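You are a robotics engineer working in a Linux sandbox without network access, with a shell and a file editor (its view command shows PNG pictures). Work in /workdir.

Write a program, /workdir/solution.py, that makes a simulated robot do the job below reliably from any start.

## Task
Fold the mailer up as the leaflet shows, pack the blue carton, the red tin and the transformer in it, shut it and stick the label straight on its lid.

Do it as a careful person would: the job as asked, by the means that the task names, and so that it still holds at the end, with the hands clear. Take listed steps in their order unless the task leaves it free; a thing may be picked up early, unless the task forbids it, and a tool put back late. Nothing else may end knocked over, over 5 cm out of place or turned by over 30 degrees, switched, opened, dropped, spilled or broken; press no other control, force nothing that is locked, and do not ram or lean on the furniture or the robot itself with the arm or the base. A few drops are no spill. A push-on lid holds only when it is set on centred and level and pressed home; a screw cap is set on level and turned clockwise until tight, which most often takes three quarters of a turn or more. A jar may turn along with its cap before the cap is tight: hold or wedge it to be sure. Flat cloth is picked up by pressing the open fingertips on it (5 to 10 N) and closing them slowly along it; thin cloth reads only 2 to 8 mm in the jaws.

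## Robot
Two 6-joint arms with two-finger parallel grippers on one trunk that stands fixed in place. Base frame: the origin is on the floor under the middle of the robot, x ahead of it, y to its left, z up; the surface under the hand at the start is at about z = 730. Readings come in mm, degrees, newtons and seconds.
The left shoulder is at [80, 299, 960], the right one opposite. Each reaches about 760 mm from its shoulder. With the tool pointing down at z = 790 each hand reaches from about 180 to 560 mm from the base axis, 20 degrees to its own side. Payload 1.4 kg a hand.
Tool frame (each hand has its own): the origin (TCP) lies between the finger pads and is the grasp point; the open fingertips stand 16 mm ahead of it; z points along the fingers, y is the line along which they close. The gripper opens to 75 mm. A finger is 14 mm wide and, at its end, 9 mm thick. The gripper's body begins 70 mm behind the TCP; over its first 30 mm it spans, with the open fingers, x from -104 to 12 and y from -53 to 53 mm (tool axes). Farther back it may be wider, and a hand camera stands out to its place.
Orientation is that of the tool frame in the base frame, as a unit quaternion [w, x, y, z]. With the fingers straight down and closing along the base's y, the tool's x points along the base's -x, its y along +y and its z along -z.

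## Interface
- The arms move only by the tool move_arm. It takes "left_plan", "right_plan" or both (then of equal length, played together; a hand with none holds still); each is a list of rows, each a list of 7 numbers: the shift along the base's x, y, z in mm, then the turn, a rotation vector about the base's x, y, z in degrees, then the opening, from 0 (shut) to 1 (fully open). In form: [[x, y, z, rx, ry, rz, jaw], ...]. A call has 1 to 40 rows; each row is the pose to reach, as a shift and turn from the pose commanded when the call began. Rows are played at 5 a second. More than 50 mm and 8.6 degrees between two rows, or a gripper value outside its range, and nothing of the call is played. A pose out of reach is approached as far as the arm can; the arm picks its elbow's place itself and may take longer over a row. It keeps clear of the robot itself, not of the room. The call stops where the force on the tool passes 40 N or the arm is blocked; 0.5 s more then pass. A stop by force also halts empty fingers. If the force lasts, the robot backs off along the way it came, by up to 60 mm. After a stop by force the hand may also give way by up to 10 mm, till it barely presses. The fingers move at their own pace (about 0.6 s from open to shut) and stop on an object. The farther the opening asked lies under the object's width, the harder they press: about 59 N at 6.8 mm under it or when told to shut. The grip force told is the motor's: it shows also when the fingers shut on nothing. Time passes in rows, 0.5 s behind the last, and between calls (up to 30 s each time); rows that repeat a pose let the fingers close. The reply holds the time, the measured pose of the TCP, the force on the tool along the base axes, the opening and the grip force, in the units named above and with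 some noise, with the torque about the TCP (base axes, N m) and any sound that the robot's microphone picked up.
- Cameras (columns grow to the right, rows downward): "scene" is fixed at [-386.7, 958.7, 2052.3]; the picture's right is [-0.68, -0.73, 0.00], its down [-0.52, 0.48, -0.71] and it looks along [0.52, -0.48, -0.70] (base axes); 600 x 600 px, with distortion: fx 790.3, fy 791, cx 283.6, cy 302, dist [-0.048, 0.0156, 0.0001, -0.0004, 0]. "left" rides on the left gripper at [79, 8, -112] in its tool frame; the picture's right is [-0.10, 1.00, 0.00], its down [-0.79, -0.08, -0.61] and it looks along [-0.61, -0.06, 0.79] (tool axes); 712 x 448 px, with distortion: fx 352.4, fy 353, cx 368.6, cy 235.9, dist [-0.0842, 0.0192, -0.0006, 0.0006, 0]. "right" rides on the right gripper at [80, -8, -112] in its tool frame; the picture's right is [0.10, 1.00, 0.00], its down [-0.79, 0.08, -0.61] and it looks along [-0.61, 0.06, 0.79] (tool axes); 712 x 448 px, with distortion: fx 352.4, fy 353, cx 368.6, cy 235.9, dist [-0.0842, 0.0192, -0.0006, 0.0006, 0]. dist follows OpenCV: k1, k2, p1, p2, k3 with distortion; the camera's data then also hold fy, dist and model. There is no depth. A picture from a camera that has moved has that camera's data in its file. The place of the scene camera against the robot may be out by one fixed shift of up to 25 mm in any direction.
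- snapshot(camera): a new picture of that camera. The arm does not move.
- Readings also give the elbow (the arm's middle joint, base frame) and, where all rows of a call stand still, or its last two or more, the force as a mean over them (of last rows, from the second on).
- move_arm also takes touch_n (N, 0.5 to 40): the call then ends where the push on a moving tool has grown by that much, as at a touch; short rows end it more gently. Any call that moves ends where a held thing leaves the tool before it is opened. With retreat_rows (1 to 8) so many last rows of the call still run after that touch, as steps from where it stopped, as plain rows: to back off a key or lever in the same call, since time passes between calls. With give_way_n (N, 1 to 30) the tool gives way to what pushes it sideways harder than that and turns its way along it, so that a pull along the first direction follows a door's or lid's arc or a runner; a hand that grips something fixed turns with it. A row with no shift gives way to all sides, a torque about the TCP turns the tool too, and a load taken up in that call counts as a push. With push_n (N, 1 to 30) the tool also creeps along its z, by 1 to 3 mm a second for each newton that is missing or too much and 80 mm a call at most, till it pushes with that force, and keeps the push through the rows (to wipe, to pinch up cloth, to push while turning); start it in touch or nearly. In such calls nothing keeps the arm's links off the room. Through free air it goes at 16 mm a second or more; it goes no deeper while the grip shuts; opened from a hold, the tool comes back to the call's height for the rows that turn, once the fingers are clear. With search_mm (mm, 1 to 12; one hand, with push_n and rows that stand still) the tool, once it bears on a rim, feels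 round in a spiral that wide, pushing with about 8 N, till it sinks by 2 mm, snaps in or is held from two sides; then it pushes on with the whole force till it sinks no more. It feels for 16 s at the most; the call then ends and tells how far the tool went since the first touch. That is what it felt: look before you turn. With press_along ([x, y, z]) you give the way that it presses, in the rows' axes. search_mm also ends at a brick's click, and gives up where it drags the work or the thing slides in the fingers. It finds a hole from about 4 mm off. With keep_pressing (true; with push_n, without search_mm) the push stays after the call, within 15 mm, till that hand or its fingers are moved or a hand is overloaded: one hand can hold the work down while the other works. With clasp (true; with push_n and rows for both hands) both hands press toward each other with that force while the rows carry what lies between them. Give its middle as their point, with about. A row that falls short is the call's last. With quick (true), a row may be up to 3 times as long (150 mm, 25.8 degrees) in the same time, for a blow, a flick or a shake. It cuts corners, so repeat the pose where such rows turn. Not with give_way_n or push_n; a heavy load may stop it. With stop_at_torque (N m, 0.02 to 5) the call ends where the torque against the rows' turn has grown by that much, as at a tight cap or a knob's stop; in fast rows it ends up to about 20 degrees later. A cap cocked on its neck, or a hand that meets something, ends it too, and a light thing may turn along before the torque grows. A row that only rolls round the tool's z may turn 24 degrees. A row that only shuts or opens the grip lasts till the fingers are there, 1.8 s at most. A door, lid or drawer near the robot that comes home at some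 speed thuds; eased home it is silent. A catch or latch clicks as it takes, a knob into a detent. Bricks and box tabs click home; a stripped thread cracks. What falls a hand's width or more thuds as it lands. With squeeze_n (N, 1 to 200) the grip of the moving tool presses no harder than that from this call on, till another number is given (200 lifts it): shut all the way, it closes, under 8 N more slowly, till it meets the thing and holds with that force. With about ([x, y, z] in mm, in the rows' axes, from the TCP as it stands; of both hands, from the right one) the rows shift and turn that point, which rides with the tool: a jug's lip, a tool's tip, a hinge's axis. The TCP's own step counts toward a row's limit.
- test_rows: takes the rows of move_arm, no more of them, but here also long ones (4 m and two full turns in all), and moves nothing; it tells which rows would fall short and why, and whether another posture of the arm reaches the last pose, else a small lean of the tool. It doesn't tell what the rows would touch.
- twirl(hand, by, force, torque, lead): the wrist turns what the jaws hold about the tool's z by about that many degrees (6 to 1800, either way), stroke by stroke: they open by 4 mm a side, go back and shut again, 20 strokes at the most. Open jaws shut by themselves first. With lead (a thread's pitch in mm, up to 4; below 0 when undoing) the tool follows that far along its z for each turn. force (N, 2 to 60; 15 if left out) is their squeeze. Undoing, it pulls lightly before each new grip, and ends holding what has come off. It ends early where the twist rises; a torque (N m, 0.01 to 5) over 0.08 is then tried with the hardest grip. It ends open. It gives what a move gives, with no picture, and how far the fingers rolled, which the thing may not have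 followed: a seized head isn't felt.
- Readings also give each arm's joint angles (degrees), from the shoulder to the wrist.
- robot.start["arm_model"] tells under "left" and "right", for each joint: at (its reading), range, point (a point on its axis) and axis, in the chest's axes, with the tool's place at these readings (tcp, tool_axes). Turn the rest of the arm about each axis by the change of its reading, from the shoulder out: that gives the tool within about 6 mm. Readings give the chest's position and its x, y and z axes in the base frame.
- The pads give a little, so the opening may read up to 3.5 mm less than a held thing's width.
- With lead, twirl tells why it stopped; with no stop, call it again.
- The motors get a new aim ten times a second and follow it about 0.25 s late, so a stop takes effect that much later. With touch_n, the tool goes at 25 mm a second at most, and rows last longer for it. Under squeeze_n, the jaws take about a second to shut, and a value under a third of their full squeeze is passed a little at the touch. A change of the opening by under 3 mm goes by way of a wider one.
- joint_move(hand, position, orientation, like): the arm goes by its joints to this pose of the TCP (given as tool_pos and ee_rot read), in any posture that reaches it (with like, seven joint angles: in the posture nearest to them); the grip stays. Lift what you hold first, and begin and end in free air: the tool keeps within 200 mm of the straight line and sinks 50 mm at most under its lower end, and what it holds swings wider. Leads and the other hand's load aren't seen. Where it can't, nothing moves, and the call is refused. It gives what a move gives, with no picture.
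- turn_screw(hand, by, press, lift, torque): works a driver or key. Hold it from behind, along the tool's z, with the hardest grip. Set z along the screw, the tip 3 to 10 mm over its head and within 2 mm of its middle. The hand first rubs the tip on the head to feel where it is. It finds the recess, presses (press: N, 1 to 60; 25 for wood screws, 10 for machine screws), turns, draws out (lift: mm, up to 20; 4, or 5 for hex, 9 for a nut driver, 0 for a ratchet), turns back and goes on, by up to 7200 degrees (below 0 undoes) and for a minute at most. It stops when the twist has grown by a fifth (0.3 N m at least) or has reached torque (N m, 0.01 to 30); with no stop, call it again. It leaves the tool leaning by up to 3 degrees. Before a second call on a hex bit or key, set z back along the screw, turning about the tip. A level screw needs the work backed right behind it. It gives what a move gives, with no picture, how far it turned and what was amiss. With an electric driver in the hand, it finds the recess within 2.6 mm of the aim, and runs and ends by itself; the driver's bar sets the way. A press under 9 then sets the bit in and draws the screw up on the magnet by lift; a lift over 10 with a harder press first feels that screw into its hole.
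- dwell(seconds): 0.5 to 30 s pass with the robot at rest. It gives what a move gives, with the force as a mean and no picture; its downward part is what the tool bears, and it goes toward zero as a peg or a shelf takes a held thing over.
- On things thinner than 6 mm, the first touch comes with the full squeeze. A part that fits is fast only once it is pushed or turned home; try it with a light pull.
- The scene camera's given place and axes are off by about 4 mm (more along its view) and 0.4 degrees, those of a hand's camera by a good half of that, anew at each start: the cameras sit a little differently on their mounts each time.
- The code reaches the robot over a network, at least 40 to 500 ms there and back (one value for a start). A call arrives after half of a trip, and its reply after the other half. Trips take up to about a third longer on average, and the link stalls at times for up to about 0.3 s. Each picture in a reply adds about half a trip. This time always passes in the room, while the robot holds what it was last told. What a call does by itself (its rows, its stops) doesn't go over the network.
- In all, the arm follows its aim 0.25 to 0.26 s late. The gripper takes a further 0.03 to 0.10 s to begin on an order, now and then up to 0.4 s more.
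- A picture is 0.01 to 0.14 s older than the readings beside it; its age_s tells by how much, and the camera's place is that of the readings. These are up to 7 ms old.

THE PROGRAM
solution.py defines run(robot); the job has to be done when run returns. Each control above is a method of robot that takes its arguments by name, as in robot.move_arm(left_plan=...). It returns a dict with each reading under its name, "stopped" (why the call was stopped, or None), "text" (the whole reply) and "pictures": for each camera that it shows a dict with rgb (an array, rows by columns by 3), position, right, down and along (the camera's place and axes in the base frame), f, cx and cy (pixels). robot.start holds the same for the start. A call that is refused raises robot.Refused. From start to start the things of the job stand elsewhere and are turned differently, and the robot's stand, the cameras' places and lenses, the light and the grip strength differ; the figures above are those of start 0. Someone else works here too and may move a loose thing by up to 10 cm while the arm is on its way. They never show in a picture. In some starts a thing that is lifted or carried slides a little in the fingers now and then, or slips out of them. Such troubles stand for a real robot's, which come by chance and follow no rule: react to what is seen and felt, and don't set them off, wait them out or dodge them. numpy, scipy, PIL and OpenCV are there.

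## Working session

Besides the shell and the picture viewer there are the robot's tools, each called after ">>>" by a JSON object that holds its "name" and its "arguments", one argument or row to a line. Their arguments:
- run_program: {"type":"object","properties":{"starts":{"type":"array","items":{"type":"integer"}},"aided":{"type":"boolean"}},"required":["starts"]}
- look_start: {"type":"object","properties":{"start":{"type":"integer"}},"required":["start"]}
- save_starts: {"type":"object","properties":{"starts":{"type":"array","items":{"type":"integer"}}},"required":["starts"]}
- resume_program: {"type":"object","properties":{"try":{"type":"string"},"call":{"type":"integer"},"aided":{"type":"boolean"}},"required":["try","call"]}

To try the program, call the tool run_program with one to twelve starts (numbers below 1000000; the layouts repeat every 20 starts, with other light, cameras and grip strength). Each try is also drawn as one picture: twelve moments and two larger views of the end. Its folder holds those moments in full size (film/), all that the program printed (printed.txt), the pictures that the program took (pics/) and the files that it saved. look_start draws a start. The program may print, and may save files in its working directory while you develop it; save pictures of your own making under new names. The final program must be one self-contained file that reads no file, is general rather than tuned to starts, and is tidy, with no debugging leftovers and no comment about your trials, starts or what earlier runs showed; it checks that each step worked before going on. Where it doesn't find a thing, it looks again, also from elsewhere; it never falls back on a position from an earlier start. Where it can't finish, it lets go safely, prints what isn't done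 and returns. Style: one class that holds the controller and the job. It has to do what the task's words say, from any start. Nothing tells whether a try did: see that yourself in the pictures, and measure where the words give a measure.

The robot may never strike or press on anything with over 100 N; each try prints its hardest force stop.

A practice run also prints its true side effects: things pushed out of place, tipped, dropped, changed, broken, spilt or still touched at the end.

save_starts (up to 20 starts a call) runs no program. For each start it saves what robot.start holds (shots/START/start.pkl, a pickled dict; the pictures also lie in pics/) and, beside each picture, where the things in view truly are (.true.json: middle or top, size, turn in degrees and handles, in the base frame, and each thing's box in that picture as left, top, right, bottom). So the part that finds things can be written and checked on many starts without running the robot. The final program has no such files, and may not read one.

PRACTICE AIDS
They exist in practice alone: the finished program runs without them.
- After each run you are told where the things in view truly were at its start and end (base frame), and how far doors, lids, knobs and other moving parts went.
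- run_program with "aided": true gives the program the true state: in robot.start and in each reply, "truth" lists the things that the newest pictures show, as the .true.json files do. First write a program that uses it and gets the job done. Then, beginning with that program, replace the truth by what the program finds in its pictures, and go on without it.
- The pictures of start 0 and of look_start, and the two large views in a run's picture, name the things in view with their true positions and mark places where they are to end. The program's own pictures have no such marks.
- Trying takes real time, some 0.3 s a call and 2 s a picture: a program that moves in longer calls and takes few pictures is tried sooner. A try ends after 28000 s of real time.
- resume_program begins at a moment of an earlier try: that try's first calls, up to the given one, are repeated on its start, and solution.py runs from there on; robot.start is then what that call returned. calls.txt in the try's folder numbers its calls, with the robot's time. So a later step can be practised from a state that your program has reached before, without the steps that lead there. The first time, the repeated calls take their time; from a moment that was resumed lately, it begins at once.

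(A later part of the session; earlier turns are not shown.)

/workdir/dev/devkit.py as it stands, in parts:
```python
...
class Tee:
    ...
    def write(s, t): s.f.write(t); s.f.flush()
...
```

```bash
cd /workdir; cat dev/core.py
```

```text
"""Folds a roll-end mailer, packs three goods in it, shuts it and labels it."""
import re
from collections import namedtuple

import cv2
import numpy as np
from scipy.optimize import least_squares
from scipy.spatial.transform import Rotation

HANDS = ("left", "right")
SIDE = {"left": 1, "right": -1}
JOINTS = [0, 1, 3, 4, 5, 6]
DOWN = np.diag([-1.0, 1.0, -1.0])
TIP = 16.0
STIFFNESS = np.array([290, 300, 320, 16, 15.5, 9])
Waypoint = namedtuple("Waypoint", "pos rot jaw push", defaults=[np.zeros(3)])
FINGERTIPS = np.array([[5.3, -39.5, 15.2], [5.3, 39.5, 15.2]])
BOARD_Z = 741.0
CARD = 2.6
HALF_BLANK = [
    (-107, 0), (-108.5, 5.3), (-112.3, 9.1), (-117.5, 10.5), (-117.5, 90), (-115.5, 90),
    (-113.5, 120), (-99.5, 146), (-66, 146), (-62, 142), (-60.5, 142), (-60.5, 151.5),
    (-56.7, 151.5), (-53.7, 215.6), (-42, 215.6), (-41, 218.3), (-21, 218.3), (-20, 215.6),
    (20, 215.6), (21, 218.3), (41, 218.3), (42, 215.6), (53.7, 215.6), (56.7, 151.5),
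    (60.5, 151.5), (60.5, 142), (62, 142), (66, 146), (99.5, 146), (113.5, 120), (115.5, 90),
    (117.5, 90), (119, 82), (122, 94), (128.2, 103.9), (137.3, 112.6), (151.3, 122.6),
    (168, 131.8), (208.1, 131.8), (226.2, 82), (232, 82), (232, 78), (265, 78), (274, 75),
    (281, 69), (284, 60), (284, 0)]


class Packer:
    class Failed(Exception):
        """A step of the job could not be done."""

    def __init__(self, robot):
        self.robot = robot
        self.state = robot.start
        self.chest = np.array(robot.start["chest position"], float)
        self.model = {h: self.read_model(robot.start["arm_model"][h]) for h in HANDS}
        self.error = {h: np.zeros(21) for h in HANDS}
        self.command = {h: self.read_pose(h) for h in HANDS}
        self.jaw = {h: 1.0 for h in HANDS}
        self.goal = dict.fromkeys(HANDS)
        self.views = []
        self.box = None

    # ---- geometry

    @staticmethod
    def turn(x=0.0, y=0.0, z=0.0):
        return Rotation.from_rotvec([x, y, z], degrees=True).as_matrix()

    @staticmethod
    def turn_between(a, b):
        """The rotation vector, in degrees, that takes orientation a to b."""
        return Rotation.from_matrix(b @ a.T).as_rotvec(degrees=True)

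    @staticmethod
    def about(axis, angle):
        x, y, z = axis
        k = np.array([[0, -z, y], [z, 0, -x], [-y, x, 0]])
        return np.eye(3) + np.sin(angle) * k + (1 - np.cos(angle)) * k @ k

    @staticmethod
    def unit(v):
        v = np.asarray(v, float)
        return v / (np.linalg.norm(v, axis=-1, keepdims=True) + 1e-12)

    # ---- the arms' kinematics

    def read_model(self, m):
        return dict(
            at=np.radians(m["at"])[JOINTS], range=np.radians(m["range"])[JOINTS],
            point=np.array(m["point"])[JOINTS] + self.chest,
            axis=self.unit(np.array(m["axis"])[JOINTS]), tcp=np.array(m["tcp"]) + self.chest,
            axes=Rotation.from_matrix(np.array(m["tool_axes"]).T).as_matrix())

    def read_pose(self, hand):
        w, x, y, z = self.state[hand + "_ee_rot"]
        return (np.array(self.state[hand + "_tool_pos"], float),
                Rotation.from_quat([x, y, z, w]).as_matrix())

    def chain(self, hand, q):
        """The tool's pose and each joint's point and axis at these angles."""
        m = self.model[hand]
        rot, shift, points, axes = np.eye(3), np.zeros(3), [], []
        for point, axis, angle in zip(m["point"], m["axis"], q - m["at"]):
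            point, axis = rot @ point + shift, rot @ axis
            step = self.about(axis, angle)
            rot, shift = step @ rot, step @ (shift - point) + point
            points.append(point)
            axes.append(axis)
        return rot @ m["tcp"] + shift, rot @ m["axes"], np.array(points), np.array(axes)

    def solve(self, hand, pos, rot, q):
        """Joint angles for a pose, searched from q, and what is left of the error."""
        limits = self.model[hand]["range"]
        for _ in range(60):
            p, r, points, axes = self.chain(hand, q)
            miss = np.r_[pos - p, np.radians(self.turn_between(r, rot)) * 200]
            if np.linalg.norm(miss) < 0.03:
                break
            jac = np.vstack([np.cross(axes, p - points).T, 200 * axes.T])
            step = np.linalg.solve(jac.T @ jac + 25 * np.eye(6), jac.T @ miss)
            q = np.clip(q + step * min(1, 0.3 / np.abs(step).max()), limits[:, 0], limits[:, 1])
        return q, np.linalg.norm(miss)

    def joints(self, hand):
        q = np.radians(self.state[hand + "_joint angles"])[JOINTS]
        return self.solve(hand, *self.read_pose(hand), q)[0]

    def true_pose(self, hand, q, error=None):
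        """Where the tool really is at these joint readings."""
        error = self.error[hand] if error is None else error
        pos, rot = self.chain(hand, q + np.radians(error[:6]))[:2]
        base, lean = self.model[hand]["point"][0], self.turn(*error[9:12])
        return lean @ (pos + rot @ error[18:21] - base) + base + error[6:9], lean @ rot

    def true_joints(self, hand, pos, rot, q):
        """The joint readings at which the tool really has this pose, and the miss."""
        error = self.error[hand]
        base, lean = self.model[hand]["point"][0], self.turn(*error[9:12])
        offset = np.radians(error[:6])
        pos = lean.T @ (pos - rot @ error[18:21] - base - error[6:9]) + base
        q, miss = self.solve(hand, pos, lean.T @ rot, q + offset)
        return q - offset, miss

    def pose(self, hand):
        return self.true_pose(hand, self.joints(hand))

    def aim(self, hand):
        """The true pose that the hand is now commanded to."""
        return self.true_pose(hand, self.solve(hand, *self.command[hand], self.joints(hand))[0])

    def tip(self, hand):
        pos, rot = self.pose(hand)
        return pos + TIP * rot[:, 2]

    def reaches(self, hand, pos, rot, margin=4.0):
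        q, miss = self.true_joints(hand, pos, rot, self.model[hand]["at"])
        limits = self.model[hand]["range"]
        room = np.degrees(np.minimum(q - limits[:, 0], limits[:, 1] - q))
        return miss < 0.5 and room.min() > margin and q[2] > np.radians(25)

    # ---- motion

    def move(self, left=None, right=None, step=35.0, hold=0, **options):
        """Takes one hand or both through lists of waypoints; tells whether they got to the end."""
        paths = {h: p for h, p in zip(HANDS, (left, right)) if p}
        last = {h: self.goal[h] or Waypoint(*self.aim(h), self.jaw[h]) for h in paths}
        joints = {h: self.joints(h) for h in paths}
        rows = []
        for k in range(max(map(len, paths.values()))):
            goal = {h: Waypoint(*p[min(k, len(p) - 1)]) for h, p in paths.items()}
            swings = {h: self.swing(h, last[h], goal[h], joints[h]) for h in paths}
            count = int(np.ceil(max(max(
                np.linalg.norm(goal[h].pos - last[h].pos) / step, swings[h][0] / 7,
                np.linalg.norm(np.subtract(goal[h].push, last[h].push)) / 4, 0.5) for h in paths)))
            for share in np.arange(1, count + 1) / count:
                row = {}
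                for h in paths:
                    pos = last[h].pos + share * (goal[h].pos - last[h].pos)
                    push = last[h].push + share * np.subtract(goal[h].push, last[h].push)
                    joints[h], miss = self.true_joints(h, pos, swings[h][1](share), joints[h])
                    if miss > 15:
                        raise self.Failed(f"the {h} hand cannot reach {np.round(pos)}")
                    row[h] = (*self.chain(h, self.braced(h, joints[h], push))[:2], goal[h].jaw)
                rows.append(row)
            last = goal
        rows += rows[-1:] * hold
        self.goal.update(last)
        while rows:
            if not self.play(rows[:40], **options):
                self.goal = dict.fromkeys(HANDS)
                return False
            rows = rows[40:]
        return True

    def swing(self, hand, start, goal, q):
        """How far the tool turns between two waypoints, and its orientation on the way.

        A wide turn follows the joints, so that the wrist takes the way round that it can."""
        turn = self.turn_between(start.rot, goal.rot)
        if np.linalg.norm(turn) < 60:
            return np.linalg.norm(turn), lambda share: self.turn(*(share * turn)) @ start.rot
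        end = self.true_joints(hand, goal.pos, goal.rot, self.model[hand]["at"])[0]

        def between(share):
            return self.true_pose(hand, q + share * (end - q))[1] if share < 1 else goal.rot

        return 10 * max(np.linalg.norm(self.turn_between(between(k / 10), between((k + 1) / 10)))
                        for k in range(10)), between

    def braced(self, hand, q, push):
        """The joint command under which the soft joints stay at q while the fingertips push."""
        pos, rot, points, axes = self.chain(hand, q)
        return q + np.cross(axes, pos + TIP * rot[:, 2] - points) @ push / 1000 / STIFFNESS

    def play(self, rows, **options):
        """Plays rows of commanded poses, and goes on where card leaving the jaws has cut the call short."""
        for _ in range(4):
            plans = {}
            for h in rows[0]:
                pos, rot = self.command[h]
                plans[h + "_plan"] = [
                    [float(v) for v in (*(row[h][0] - pos), *self.turn_between(rot, row[h][1]), row[h][2])]
                    for row in rows]
            self.state = self.robot.move_arm(**plans, **options)
            if not self.state["stopped"] and "out of reach" not in self.state["text"]:
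                for h, (pos, rot, jaw) in rows[-1].items():
                    self.command[h], self.jaw[h] = (pos, rot), jaw
                return True
            named = re.search(r"in row (\d+)", self.state["text"])
            rest = rows[int(named.group(1)) - 1:] if named else rows[-1:]
            rest = [{**{h: (*self.command[h], self.jaw[h]) for h in HANDS}, **row} for row in rest]
            for h in HANDS:
                self.command[h], self.jaw[h] = self.read_pose(h), rest[0][h][2]
            if "left the tool" not in str(self.state["stopped"]):
                break
            rows = [{h: self.part_way(self.command[h], rest[0][h], k / 3) for h in HANDS} for k in (1, 2)] + rest
            if len(rows) > 40:
                return self.play(rows[:20], **options) and self.play(rows[20:], **options)
        return False

    def part_way(self, start, end, share):
        turn = self.turn(*(share * self.turn_between(start[1], end[1])))
        return start[0] + share * (end[0] - start[0]), turn @ start[1], end[2]

    def at(self, tip, rot, jaw=0.0):
        """The waypoint that puts the fingertips at this place."""
        return np.asarray(tip, float) - TIP * rot[:, 2], rot, jaw

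    def settle(self, hand, goal, tolerance=0.6, tries=3):
        """Goes to a waypoint in free air and takes out what the soft joints leave of the way."""
        pos, rot, jaw = goal[:3]
        self.move(**{hand: [goal]}, hold=1)
        for _ in range(tries):
            now, aim = self.pose(hand), self.aim(hand)
            if np.linalg.norm(pos - now[0]) < tolerance:
                break
            self.move(**{hand: [(aim[0] + 0.8 * (pos - now[0]), aim[1], jaw)]}, hold=1)

    def park_pose(self, hand):
        return np.array([270.0, SIDE[hand] * 340 + 50, 1000.0]), DOWN, self.jaw[hand]

    # ---- cameras

    def look(self, camera):
        return self.view(camera, self.robot.snapshot(camera=camera)["pictures"][camera])

    def view(self, camera, picture):
        """A picture with its lens, its corrected pose and its colour measures."""
        rgb = picture["rgb"].astype(np.float32)
        axes = np.array([picture["right"], picture["down"], picture["along"]]).T
        view = dict(
            camera=camera, rgb=rgb, dist=np.array(picture["dist"], float),
            focal=np.array([picture["f"], picture.get("fy", picture["f"])]),
            centre=np.array([picture["cx"], picture["cy"]]),
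            pos=np.array(picture["position"], float), rot=Rotation.from_matrix(axes).as_matrix(),
            redness=np.log((rgb[..., 0] + 8) / (rgb[..., 1] + 8)),
            warmth=rgb[..., 0] - 0.5 * (rgb[..., 1] + rgb[..., 2]))
        if camera in HANDS:
            pos, rot = self.read_pose(camera)
            view["q"] = self.joints(camera)
            pos, rot = self.chain(camera, view["q"])[:2]
            view["mount"] = rot.T @ (view["pos"] - pos), rot.T @ view["rot"]
            view["pos"], view["rot"] = self.camera_pose(view)
        return view

    def camera_pose(self, view, error=None):
        error = self.error[view["camera"]] if error is None else error
        pos, rot = self.true_pose(view["camera"], view["q"], error)
        offset, axes = view["mount"]
        return pos + rot @ (offset + error[12:15]), rot @ self.turn(*error[15:18]) @ axes

    @staticmethod
    def project(view, points, pose=None):
        pos, rot = pose or (view["pos"], view["rot"])
        c = (np.asarray(points, float) - pos) @ rot
        x, y = (c[..., i] / np.maximum(c[..., 2], 1e-3) for i in (0, 1))
        k1, k2, p1, p2, k3 = view["dist"]
        r2 = np.minimum(x * x + y * y, 3.0)
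        gain = 1 + r2 * (k1 + r2 * (k2 + r2 * k3))
        u = x * gain + 2 * p1 * x * y + p2 * (r2 + 2 * x * x)
        v = y * gain + p1 * (r2 + 2 * y * y) + 2 * p2 * x * y
        return np.stack([u, v], -1) * view["focal"] + view["centre"]

    @staticmethod
    def sample(image, pixels):
        pixels = np.clip(pixels, -99, 9999).astype(np.float32)
        return cv2.remap(image, pixels[..., 0], pixels[..., 1], cv2.INTER_LINEAR)

    def plan_view(self, view, image, xs, ys, z):
        """The picture as seen from above, on a grid in the level plane at height z."""
        x, y = np.meshgrid(xs, ys, indexing="ij")
        return self.sample(image, self.project(view, np.stack([x, y, np.full(x.shape, z)], -1)))

    # ---- the flat blank as a calibration target

    @staticmethod
    def blank_outline():
        half = np.array(HALF_BLANK, float)
        return np.vstack([half, half[-2:0:-1] * [1, -1]])

    def placed(self, points, box=None):
        """Points of the mailer's own frame in the room."""
        x, y, yaw = self.box if box is None else box
        return np.asarray(points, float) @ self.turn(z=yaw).T + [x, y, BOARD_Z]

    def blank_marks(self):
        """Points along the blank's outline and the outward direction at each."""
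        outline = np.c_[self.blank_outline(), np.full(len(self.blank_outline()), CARD)]
        points, normals = [], []
        for a, b in zip(outline, np.roll(outline, -1, 0)):
            length, along = np.linalg.norm(b - a), self.unit(b - a)
            count = int((length - 3) / 5) if length > 9 else 0
            for s in 1.5 + (np.arange(count) + 0.5) / max(count, 1) * (length - 3):
                points.append(a + s * along)
                normals.append([-along[1], along[0], 0])
        return np.array(points), np.array(normals)

    def spot_blank(self, views):
        """A rough place of the flat blank: the best match of its shape, card inside, mat around."""
        cell = 4.0
        xs, ys = np.arange(0, 950, cell), np.arange(-350, 600, cell)
        evidence = sum(np.clip(self.plan_view(v, v["redness"], xs, ys, BOARD_Z + CARD) / 0.2, -1, 1)
                       for v in views)
        best = (-np.inf, None)
        for yaw in range(-30, 31, 3):
            corners = self.blank_outline() @ self.turn(z=yaw)[:2, :2].T / cell + [45, 70]
            shape = np.zeros((130, 140), np.uint8)
            cv2.fillPoly(shape, [np.round(corners[:, ::-1]).astype(np.int32)], 1)
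            kernel = np.ones((11, 11), np.uint8)
            rim, ring = shape - cv2.erode(shape, kernel), cv2.dilate(shape, kernel) - shape
            pattern = rim / rim.sum() - ring / ring.sum()
            score = cv2.matchTemplate(evidence, pattern.astype(np.float32), cv2.TM_CCORR)
            i, j = np.unravel_index(score.argmax(), score.shape)
            best = max(best, (score[i, j], (xs[i + 45], ys[j + 70], float(yaw))))
        return np.array(best[1]), best[0]

    def card_edges(self, view, points, normals, pose, reach):
        """Where card meets mat near these model points: pixels, their normals, and which count."""
        pixels = self.project(view, points, pose)
        along = self.unit(self.project(view, points + np.cross(normals, [0, 0, 0.5]), pose) - pixels)
        across = along[:, ::-1] * [1, -1]
        across *= np.sign(np.sum(across * (self.project(view, points + normals / 2, pose) - pixels), 1))[:, None]
        steps = np.arange(-reach - 6, reach + 6.01, 0.5)
        grid = pixels[:, None] + steps[None, :, None] * across[:, None]
        red, warm = (sum(self.sample(view[key], grid + k * along[:, None]) for k in (-1, 0, 1)) / 3
                     for key in ("redness", "warmth"))
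        i = np.arange(12, len(steps) - 12)
        drop = warm[:, i - 2] - warm[:, i + 2]
        score = drop * ((red[:, i - 6] > 0.12) & (np.minimum(red[:, i + 8], red[:, i + 12]) < -0.08))
        rows, peak = np.arange(len(points)), np.clip(score.argmax(1), 1, len(i) - 2)
        before, top, after = (drop[rows, peak + k] for k in (-1, 0, 1))
        shift = steps[i][peak] + np.clip((before - after) / np.minimum(before - 2 * top + after, -1e-6), -2, 2) / 4
        size = np.array(view["redness"].shape[::-1])
        ahead = self.unit(points - pose[0]) @ pose[1][:, 2] > 0.5
        good = (score[rows, peak] > 6) & ahead & np.all((pixels > 8) & (pixels < size - 8), axis=1)
        return pixels + shift[:, None] * across, across, good

    def match_blank(self, view, box):
        """Adds the blank's edges to a view; tells whether enough of them agree."""
        marks, normals = self.blank_marks()
        points, normals = self.placed(marks, box), normals @ self.turn(z=box[2]).T
        pos, rot = view["pos"], view["rot"]
        for reach in (30, 20, 12, 6, 3):
            found, across, good = self.card_edges(view, points, normals, (pos, rot), reach)
            if good.sum() < 40:
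                return False

            def misfit(x):
                pixels = self.project(view, points[good], (pos + x[:3], self.turn(*x[3:]) @ rot))
                pull = x * np.repeat([1, 3], 3) * (0.01 if reach < 10 else 0.1)
                return np.r_[np.sum((pixels - found[good]) * across[good], 1), pull]

            fit = least_squares(misfit, np.zeros(6), loss="cauchy", f_scale=max(0.5, reach / 5))
            pos, rot = pos + fit.x[:3], self.turn(*fit.x[3:]) @ rot
        close = np.abs(fit.fun[:-6]) < 1.2
        view["edges"] = marks[good][close], found[good][close], across[good][close]
        return close.sum() >= 50 and close.mean() > 0.8

    def fingertips(self, views):
        """The two open fingertips in a hand's pictures, where they stand still against card and mat."""
        colour = np.mean([np.linalg.norm(v["rgb"] - v["rgb"].mean(2, keepdims=True), axis=2)
                          + 0.3 * v["rgb"].mean(2) for v in views], 0).astype(np.float32)
        found = []
        for near in self.project(views[0], FINGERTIPS, views[0]["mount"]):
            u, v = np.meshgrid(near[0] + np.arange(-28, 28, 0.25), near[1] + np.arange(-22, 40, 0.25))
            patch = self.sample(colour, np.stack([u, v], -1))
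            finger, beyond = np.percentile(patch[-40:], 15), np.median(patch[:24])
            _, labels, stats, _ = cv2.connectedComponentsWithStats((patch < (finger + beyond) / 2).astype(np.uint8))
            if len(stats) < 2 or beyond < 1.5 * finger:
                return None
            mask = labels == 1 + stats[1:, cv2.CC_STAT_AREA].argmax()
            end = mask & (v < v[mask].min() + 4)
            found.append([u[end].mean(), v[end].mean()])
        return np.array(found)

    def fit_arms(self):
        """Fits both arms' errors and the blank's place to all matched views."""
        spread = np.repeat([0.4, 3, 8, 0.3, 1.5, 0.25, 3], 3)
        prior = np.r_[spread, spread, 100, 100, 30]
        start = np.r_[self.error["left"], self.error["right"], self.box]
        centre = np.r_[np.zeros(42), self.box]
        own = {h: [v for v in self.views if v["camera"] == h] for h in HANDS}
        tips = {h: self.fingertips(own[h]) if len(own[h]) > 3 else None for h in HANDS}

        def errors(x):
            return {"left": x[:21], "right": x[21:42]}

        def of_views(x):
            for view in self.views:
                marks, found, across = view["edges"]
                pose = self.camera_pose(view, errors(x)[view["camera"]])
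                pixels = self.project(view, self.placed(marks, x[42:]), pose)
                yield np.sum((pixels - found) * across, 1) / np.sqrt(len(marks))

        def of_tips(x):
            for hand, error in errors(x).items():
                if tips[hand] is not None:
                    offset, axes = own[hand][0]["mount"]
                    mount = offset + error[12:15], self.turn(*error[15:18]) @ axes
                    yield 0.7 * (self.project(own[hand][0], FINGERTIPS, mount) - tips[hand]).ravel()

        fit = least_squares(lambda x: np.concatenate([*of_views(x), *of_tips(x), 0.25 * (x - centre) / prior]),
                            start, x_scale=prior, max_nfev=12)
        self.error, self.box = errors(fit.x), fit.x[42:]
        self.goal = dict.fromkeys(HANDS)
        return np.array([np.linalg.norm(r) for r in of_views(fit.x)])

    def gaze(self, target, rot, distance):
        """The waypoint from which a hand's camera sees the target just beyond the fingertips."""
        return target - rot @ (np.array([79, 0, -112]) + distance * np.array([-0.42, 0, 0.91])), rot, 1.0

    def calibrate(self):
        views = [self.view(c, p) for c, p in self.robot.start["pictures"].items()]
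        self.box, _ = self.spot_blank(views)
        self.move(**{h: [self.park_pose(h)] for h in HANDS})
        for hand in HANDS:
            s = SIDE[hand]
            for yaw, pitch, roll, ahead, distance in (
                    (0, 10, 0, 10, 320), (-40, 5, 0, 20, 290), (-80, -15, 0, 20, 260), (-50, -30, -20, 60, 240),
                    (0, -20, -25, 90, 240), (35, 0, -30, 30, 260), (0, 15, 10, 0, 230), (-30, 0, 25, 20, 250),
                    (0, -30, 0, 130, 230)):
                for back in (0, 20, 40, 60, 80):
                    rot = self.turn(z=s * yaw) @ self.turn(y=pitch) @ self.turn(x=s * roll) @ DOWN
                    goal = self.gaze(self.placed([ahead - back, s * (20 + back), 0]), rot, distance)
                    if self.reaches(hand, *goal[:2]):
                        break
                else:
                    continue
                self.move(**{hand: [goal]}, hold=1)
                view = self.look(hand)
                if self.match_blank(view, self.box):
                    self.views.append(view)
                    if sum(v["camera"] == hand for v in self.views) in (1, 3):
                        self.fit_arms()
            self.move(**{hand: [self.park_pose(hand)]})
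        return self.fit_arms()
```

```bash
cd /workdir; python3 - <<'E'
import ast
src=open('dev/devkit.py').read()
t=ast.parse(src)
last={}
for n in t.body:
    if isinstance(n,(ast.FunctionDef,ast.ClassDef)): last[n.name]=n
lines=src.split('\n')
out=[]
for n in t.body:
    if isinstance(n,(ast.FunctionDef,ast.ClassDef)):
        if last[n.name] is not n: continue
    out.append('\n'.join(lines[n.lineno-1:n.end_lineno]))
open('dev/devkit_last.py','w').write('\n'.join(out)+'\n')
print(len('\n'.join(out)))
print([ (k,last[k].end_lineno-last[k].lineno+1) for k in last])
E
cat dev/e25.py; cat dev/build.sh dev/last.sh dev/pics.sh; sed -n 1,75p dev/devkit_last.py
```

```text
30332
[('Count', 12), ('Dev', 38), ('finish', 3), ('Tee', 4), ('run', 7), ('W', 3), ('ori', 1), ('LOC', 2), ('mv', 1), ('hold', 8), ('board', 3), ('mixR', 2), ('ear_lift', 9), ('pinch', 5), ('lag', 2), ('track', 6), ('nudge', 2), ('ear_pinch', 14), ('press', 6), ('logk', 5), ('play2', 5), ('err', 3), ('ang', 1), ('sync', 3), ('AA', 1), ('fold_ear', 8), ('roll', 13), ('chain_tip', 1), ('crease_side', 11), ('hold_floor', 4), ('unhold', 2), ('via', 4), ('front_wall', 15), ('back_wall', 14), ('upright', 2), ('follow', 2), ('zfix', 6), ('walls', 21), ('rollP', 6), ('roll1', 6), ('upright_walls', 8), ('roll2', 19), ('earE', 4), ('closeP', 7), ('resync', 5), ('rot2', 1), ('shift', 6), ('pinch_B', 2), ('roll15', 2), ('pack', 10), ('crease_flap', 18), ('fold_wings', 22), ('watch', 3), ('firm', 7), ('raise_lid', 11), ('tuck', 14), ('ridge', 4), ('flap_angle', 3), ('labR', 2), ('lab', 2)]
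def main(robot):
    d = Dev(robot,'/workdir/runs/085_start9/shut.pkl'); sync(d,'left'); print(d.box); h='right'
    e=np.array([492-45+5.6,-210-.7,816]); R=labR(30)
    P=lambda dx,dz,J,R=R:d.at(e+[dx,0,dz],R,J)
    p0=d.aim(h)
    mv(d,h,[(p0[0]+[0,-100,40],p0[1],.4),(np.array([400,-200,930.]),DOWN,.4)]); d.look(h)
    mv(d,h,[P(-40,90,.4),P(-30,20,.4)],hold=1); lab(d,'before',h)
    d.settle(h,P(11,0,.4)); lab(d,'straddle',h); d.show('',hands=[h])
    mv(d,h,[P(11,0,.2),P(11,0,0)],hold=4); lab(d,'pinched',h); d.save('pinched')
    mv(d,h,[P(9,10,0),P(4,25,0)],step=6,hold=1); lab(d,'up25',h)
    mv(d,h,[P(-5,50,0),P(-20,80,0)],step=8,hold=1); lab(d,'up80',h); d.look('scene')
    mv(d,h,[W(d,[-32,-18,150],labR(40),0)],hold=2); lab(d,'over',h); d.look('scene'); d.look('left'); d.save('over')
#!/bin/bash
cd /workdir; cat dev/core.py dev/devkit.py $1 > solution.py; python3 -m py_compile solution.py
#!/bin/bash
cd /workdir; n=$(ls runs | tail -1 | cut -d_ -f1); for d in runs/${n}_*; do echo "== $d"; cut -c1-${1:-220} $d/log.txt; done
#!/bin/bash
# montage of the last k pictures of the last run
cd /workdir; d=runs/$(ls runs | tail -1); python3 dev/mont.py pics/m.png ${2:-2} ${3:-0.8} $(ls $d/pics/*.png | tail -${1:-4})
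import pickle, os, sys, time
np.set_printoptions(precision=1, suppress=True, linewidth=170)
SHORT = {'mailer front wall':'F','mailer back wall':'B','mailer lid':'lid','mailer tuck flap':'flap','mailer left lid wing':'wL','mailer right lid wing':'wR',
 'mailer left front ear':'eFL','mailer right front ear':'eFR','mailer left back ear':'eBL','mailer right back ear':'eBR',
 'mailer left outer wall':'oL','mailer left wall top':'tL','mailer left inner wall':'iL','mailer right outer wall':'oR','mailer right wall top':'tR','mailer right inner wall':'iR'}
class Count:
    def __init__(s, r): s.r = r; s.n = 0; s.start = r.start; s.Refused = r.Refused
    def __getattr__(s, k):
        f = getattr(s.r, k)
        def g(**kw):
            s.n += 1
            r = f(**kw)
            if k != 'snapshot':
                extra = [l for l in r['text'].split('\n') if l and not l.startswith(('clock', 'left_', 'right_', 'chest', 'left joints', 'right joints', 'stops so far'))]
                if extra: print('   ! #%d' % s.n, ' | '.join(extra).replace('hand out of reach, approached as far as the arm can','SHORT').replace('; the commanded pose is now the measured one','')[:200])
            return r
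        return g
class Dev(Packer):
    def __init__(self, robot, path=None):
        if path: self.robot = Count(robot); self.state = robot.start; self.views = []; self.goal = dict.fromkeys(HANDS); self.load(path); self.robot.n = self.ncalls
        else: super().__init__(Count(robot))
    KEEP = ('error', 'command', 'jaw', 'box', 'model', 'chest')
    def save(self, name):
        self.state = self.robot.dwell(seconds=0.5); self.ncalls = self.robot.n
        pickle.dump(self.dump(), open(name + '.pkl', 'wb'))
        print('saved', name, 'call', self.ncalls, 'clock', self.state['clock'])
    def dump(self):
        return {**{k: v for k, v in self.__dict__.items() if k not in ('robot', 'state', 'views')}, 'goal': {h: g and tuple(g) for h, g in self.goal.items()}}
    def load(self, path):
        self.__dict__.update(pickle.load(open(path, 'rb'))); self.goal = {h: g and Waypoint(*g) for h, g in self.goal.items()}
        for h in HANDS:
            if np.linalg.norm(self.command[h][0] - self.read_pose(h)[0]) > (60 if self.state[h + '_wrist_force'][2] > 12 else 8): self.command[h] = self.read_pose(h); self.goal[h] = None; print('RESYNC', h)
    def play(self, rows, **o):
        ok = super().play(rows, **o)
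        extra = [l for l in self.state['text'].split('\n') if not l.startswith(('clock', 'left_', 'right_', 'chest', 'left joints', 'right joints'))]
        if 0: print('   !', self.state['clock'], ' | '.join(extra).replace('hand out of reach, approached as far as the arm can','SHORT')[:200])
        if not ok and getattr(self,'strict',True) and 'touch_n' not in o: self.show('ABORT', hands=HANDS); raise RuntimeError('stop')
        return ok
    def truth(self, snap=None):
        r = self.robot.snapshot(camera=snap) if snap else self.state
        return {t['name']: t for t in r.get('truth', [])}
    def show(self, tag='', snap=None, hands=()):
        T = self.truth(snap); s = '%s #%d' % (tag, self.robot.n)
        if 'mailer' in T:
            m = (*np.array(T['mailer']['centre']).astype(int).tolist(), T['mailer']['yaw'] + 90, T['mailer']['tilt'])
            if m != getattr(self, 'lastm', None): s += ' M(%d,%d,%d) y%g t%g' % m
            self.lastm = m
        s += ' ' + ' '.join('%s=%.3g' % (v, T[k]['now']) for k, v in SHORT.items() if k in T and abs(T[k]['now'] - self.__dict__.setdefault('lasta', {}).get(k, 0)) >= 0.7)
        self.lasta.update({k: T[k]['now'] for k in SHORT if k in T and abs(T[k]['now'] - self.lasta.get(k, 0)) >= 0.7})
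        for h in hands:
            a = self.aim(h); loc = lambda p: (p - self.placed([0, 0, 0])) @ self.turn(z=self.box[2])
            s += ' %s err%s F%s' % (h[0], err(self,h), np.array(self.state[h + '_wrist_force']))
        print(s)
        self.ncalls = self.robot.n
        if not snap: pickle.dump(self.dump(), open('s%d.pkl' % self.ncalls, 'wb'))
def finish():
    sys.stdout.flush()
    if isinstance(sys.stdout, Tee): sys.stdout = sys.__stdout__
class Tee:
    def __init__(s): s.f = open('log.txt', 'w')
    def write(s, t): s.f.write(t); s.f.flush()
    def flush(s): pass
def run(robot):
    import traceback
    old = sys.stdout; sys.stdout = Tee()
    t0 = time.time()
    try: main(robot)
    except Exception: print('\n'.join(l for l in traceback.format_exc().split('\n') if '~~' not in l and '^^' not in l)[-700:])
    print('real %.0f s' % (time.time() - t0)); sys.stdout = old
c=lambda a:np.cos(np.radians(a)); s=lambda a:np.sin(np.radians(a))
c=lambda a:np.cos(np.radians(a)); s=lambda a:np.sin(np.radians(a))
def W(d,p,R,jaw=0.,local=(0,0,16),f=(0,0,0)):
    R=d.turn(z=d.box[2])@R
    return d.placed(p)-R@np.array(local,float),R,jaw,d.turn(z=d.box[2])@np.array(f,float)
Z=np.array([0,0,1.])
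```

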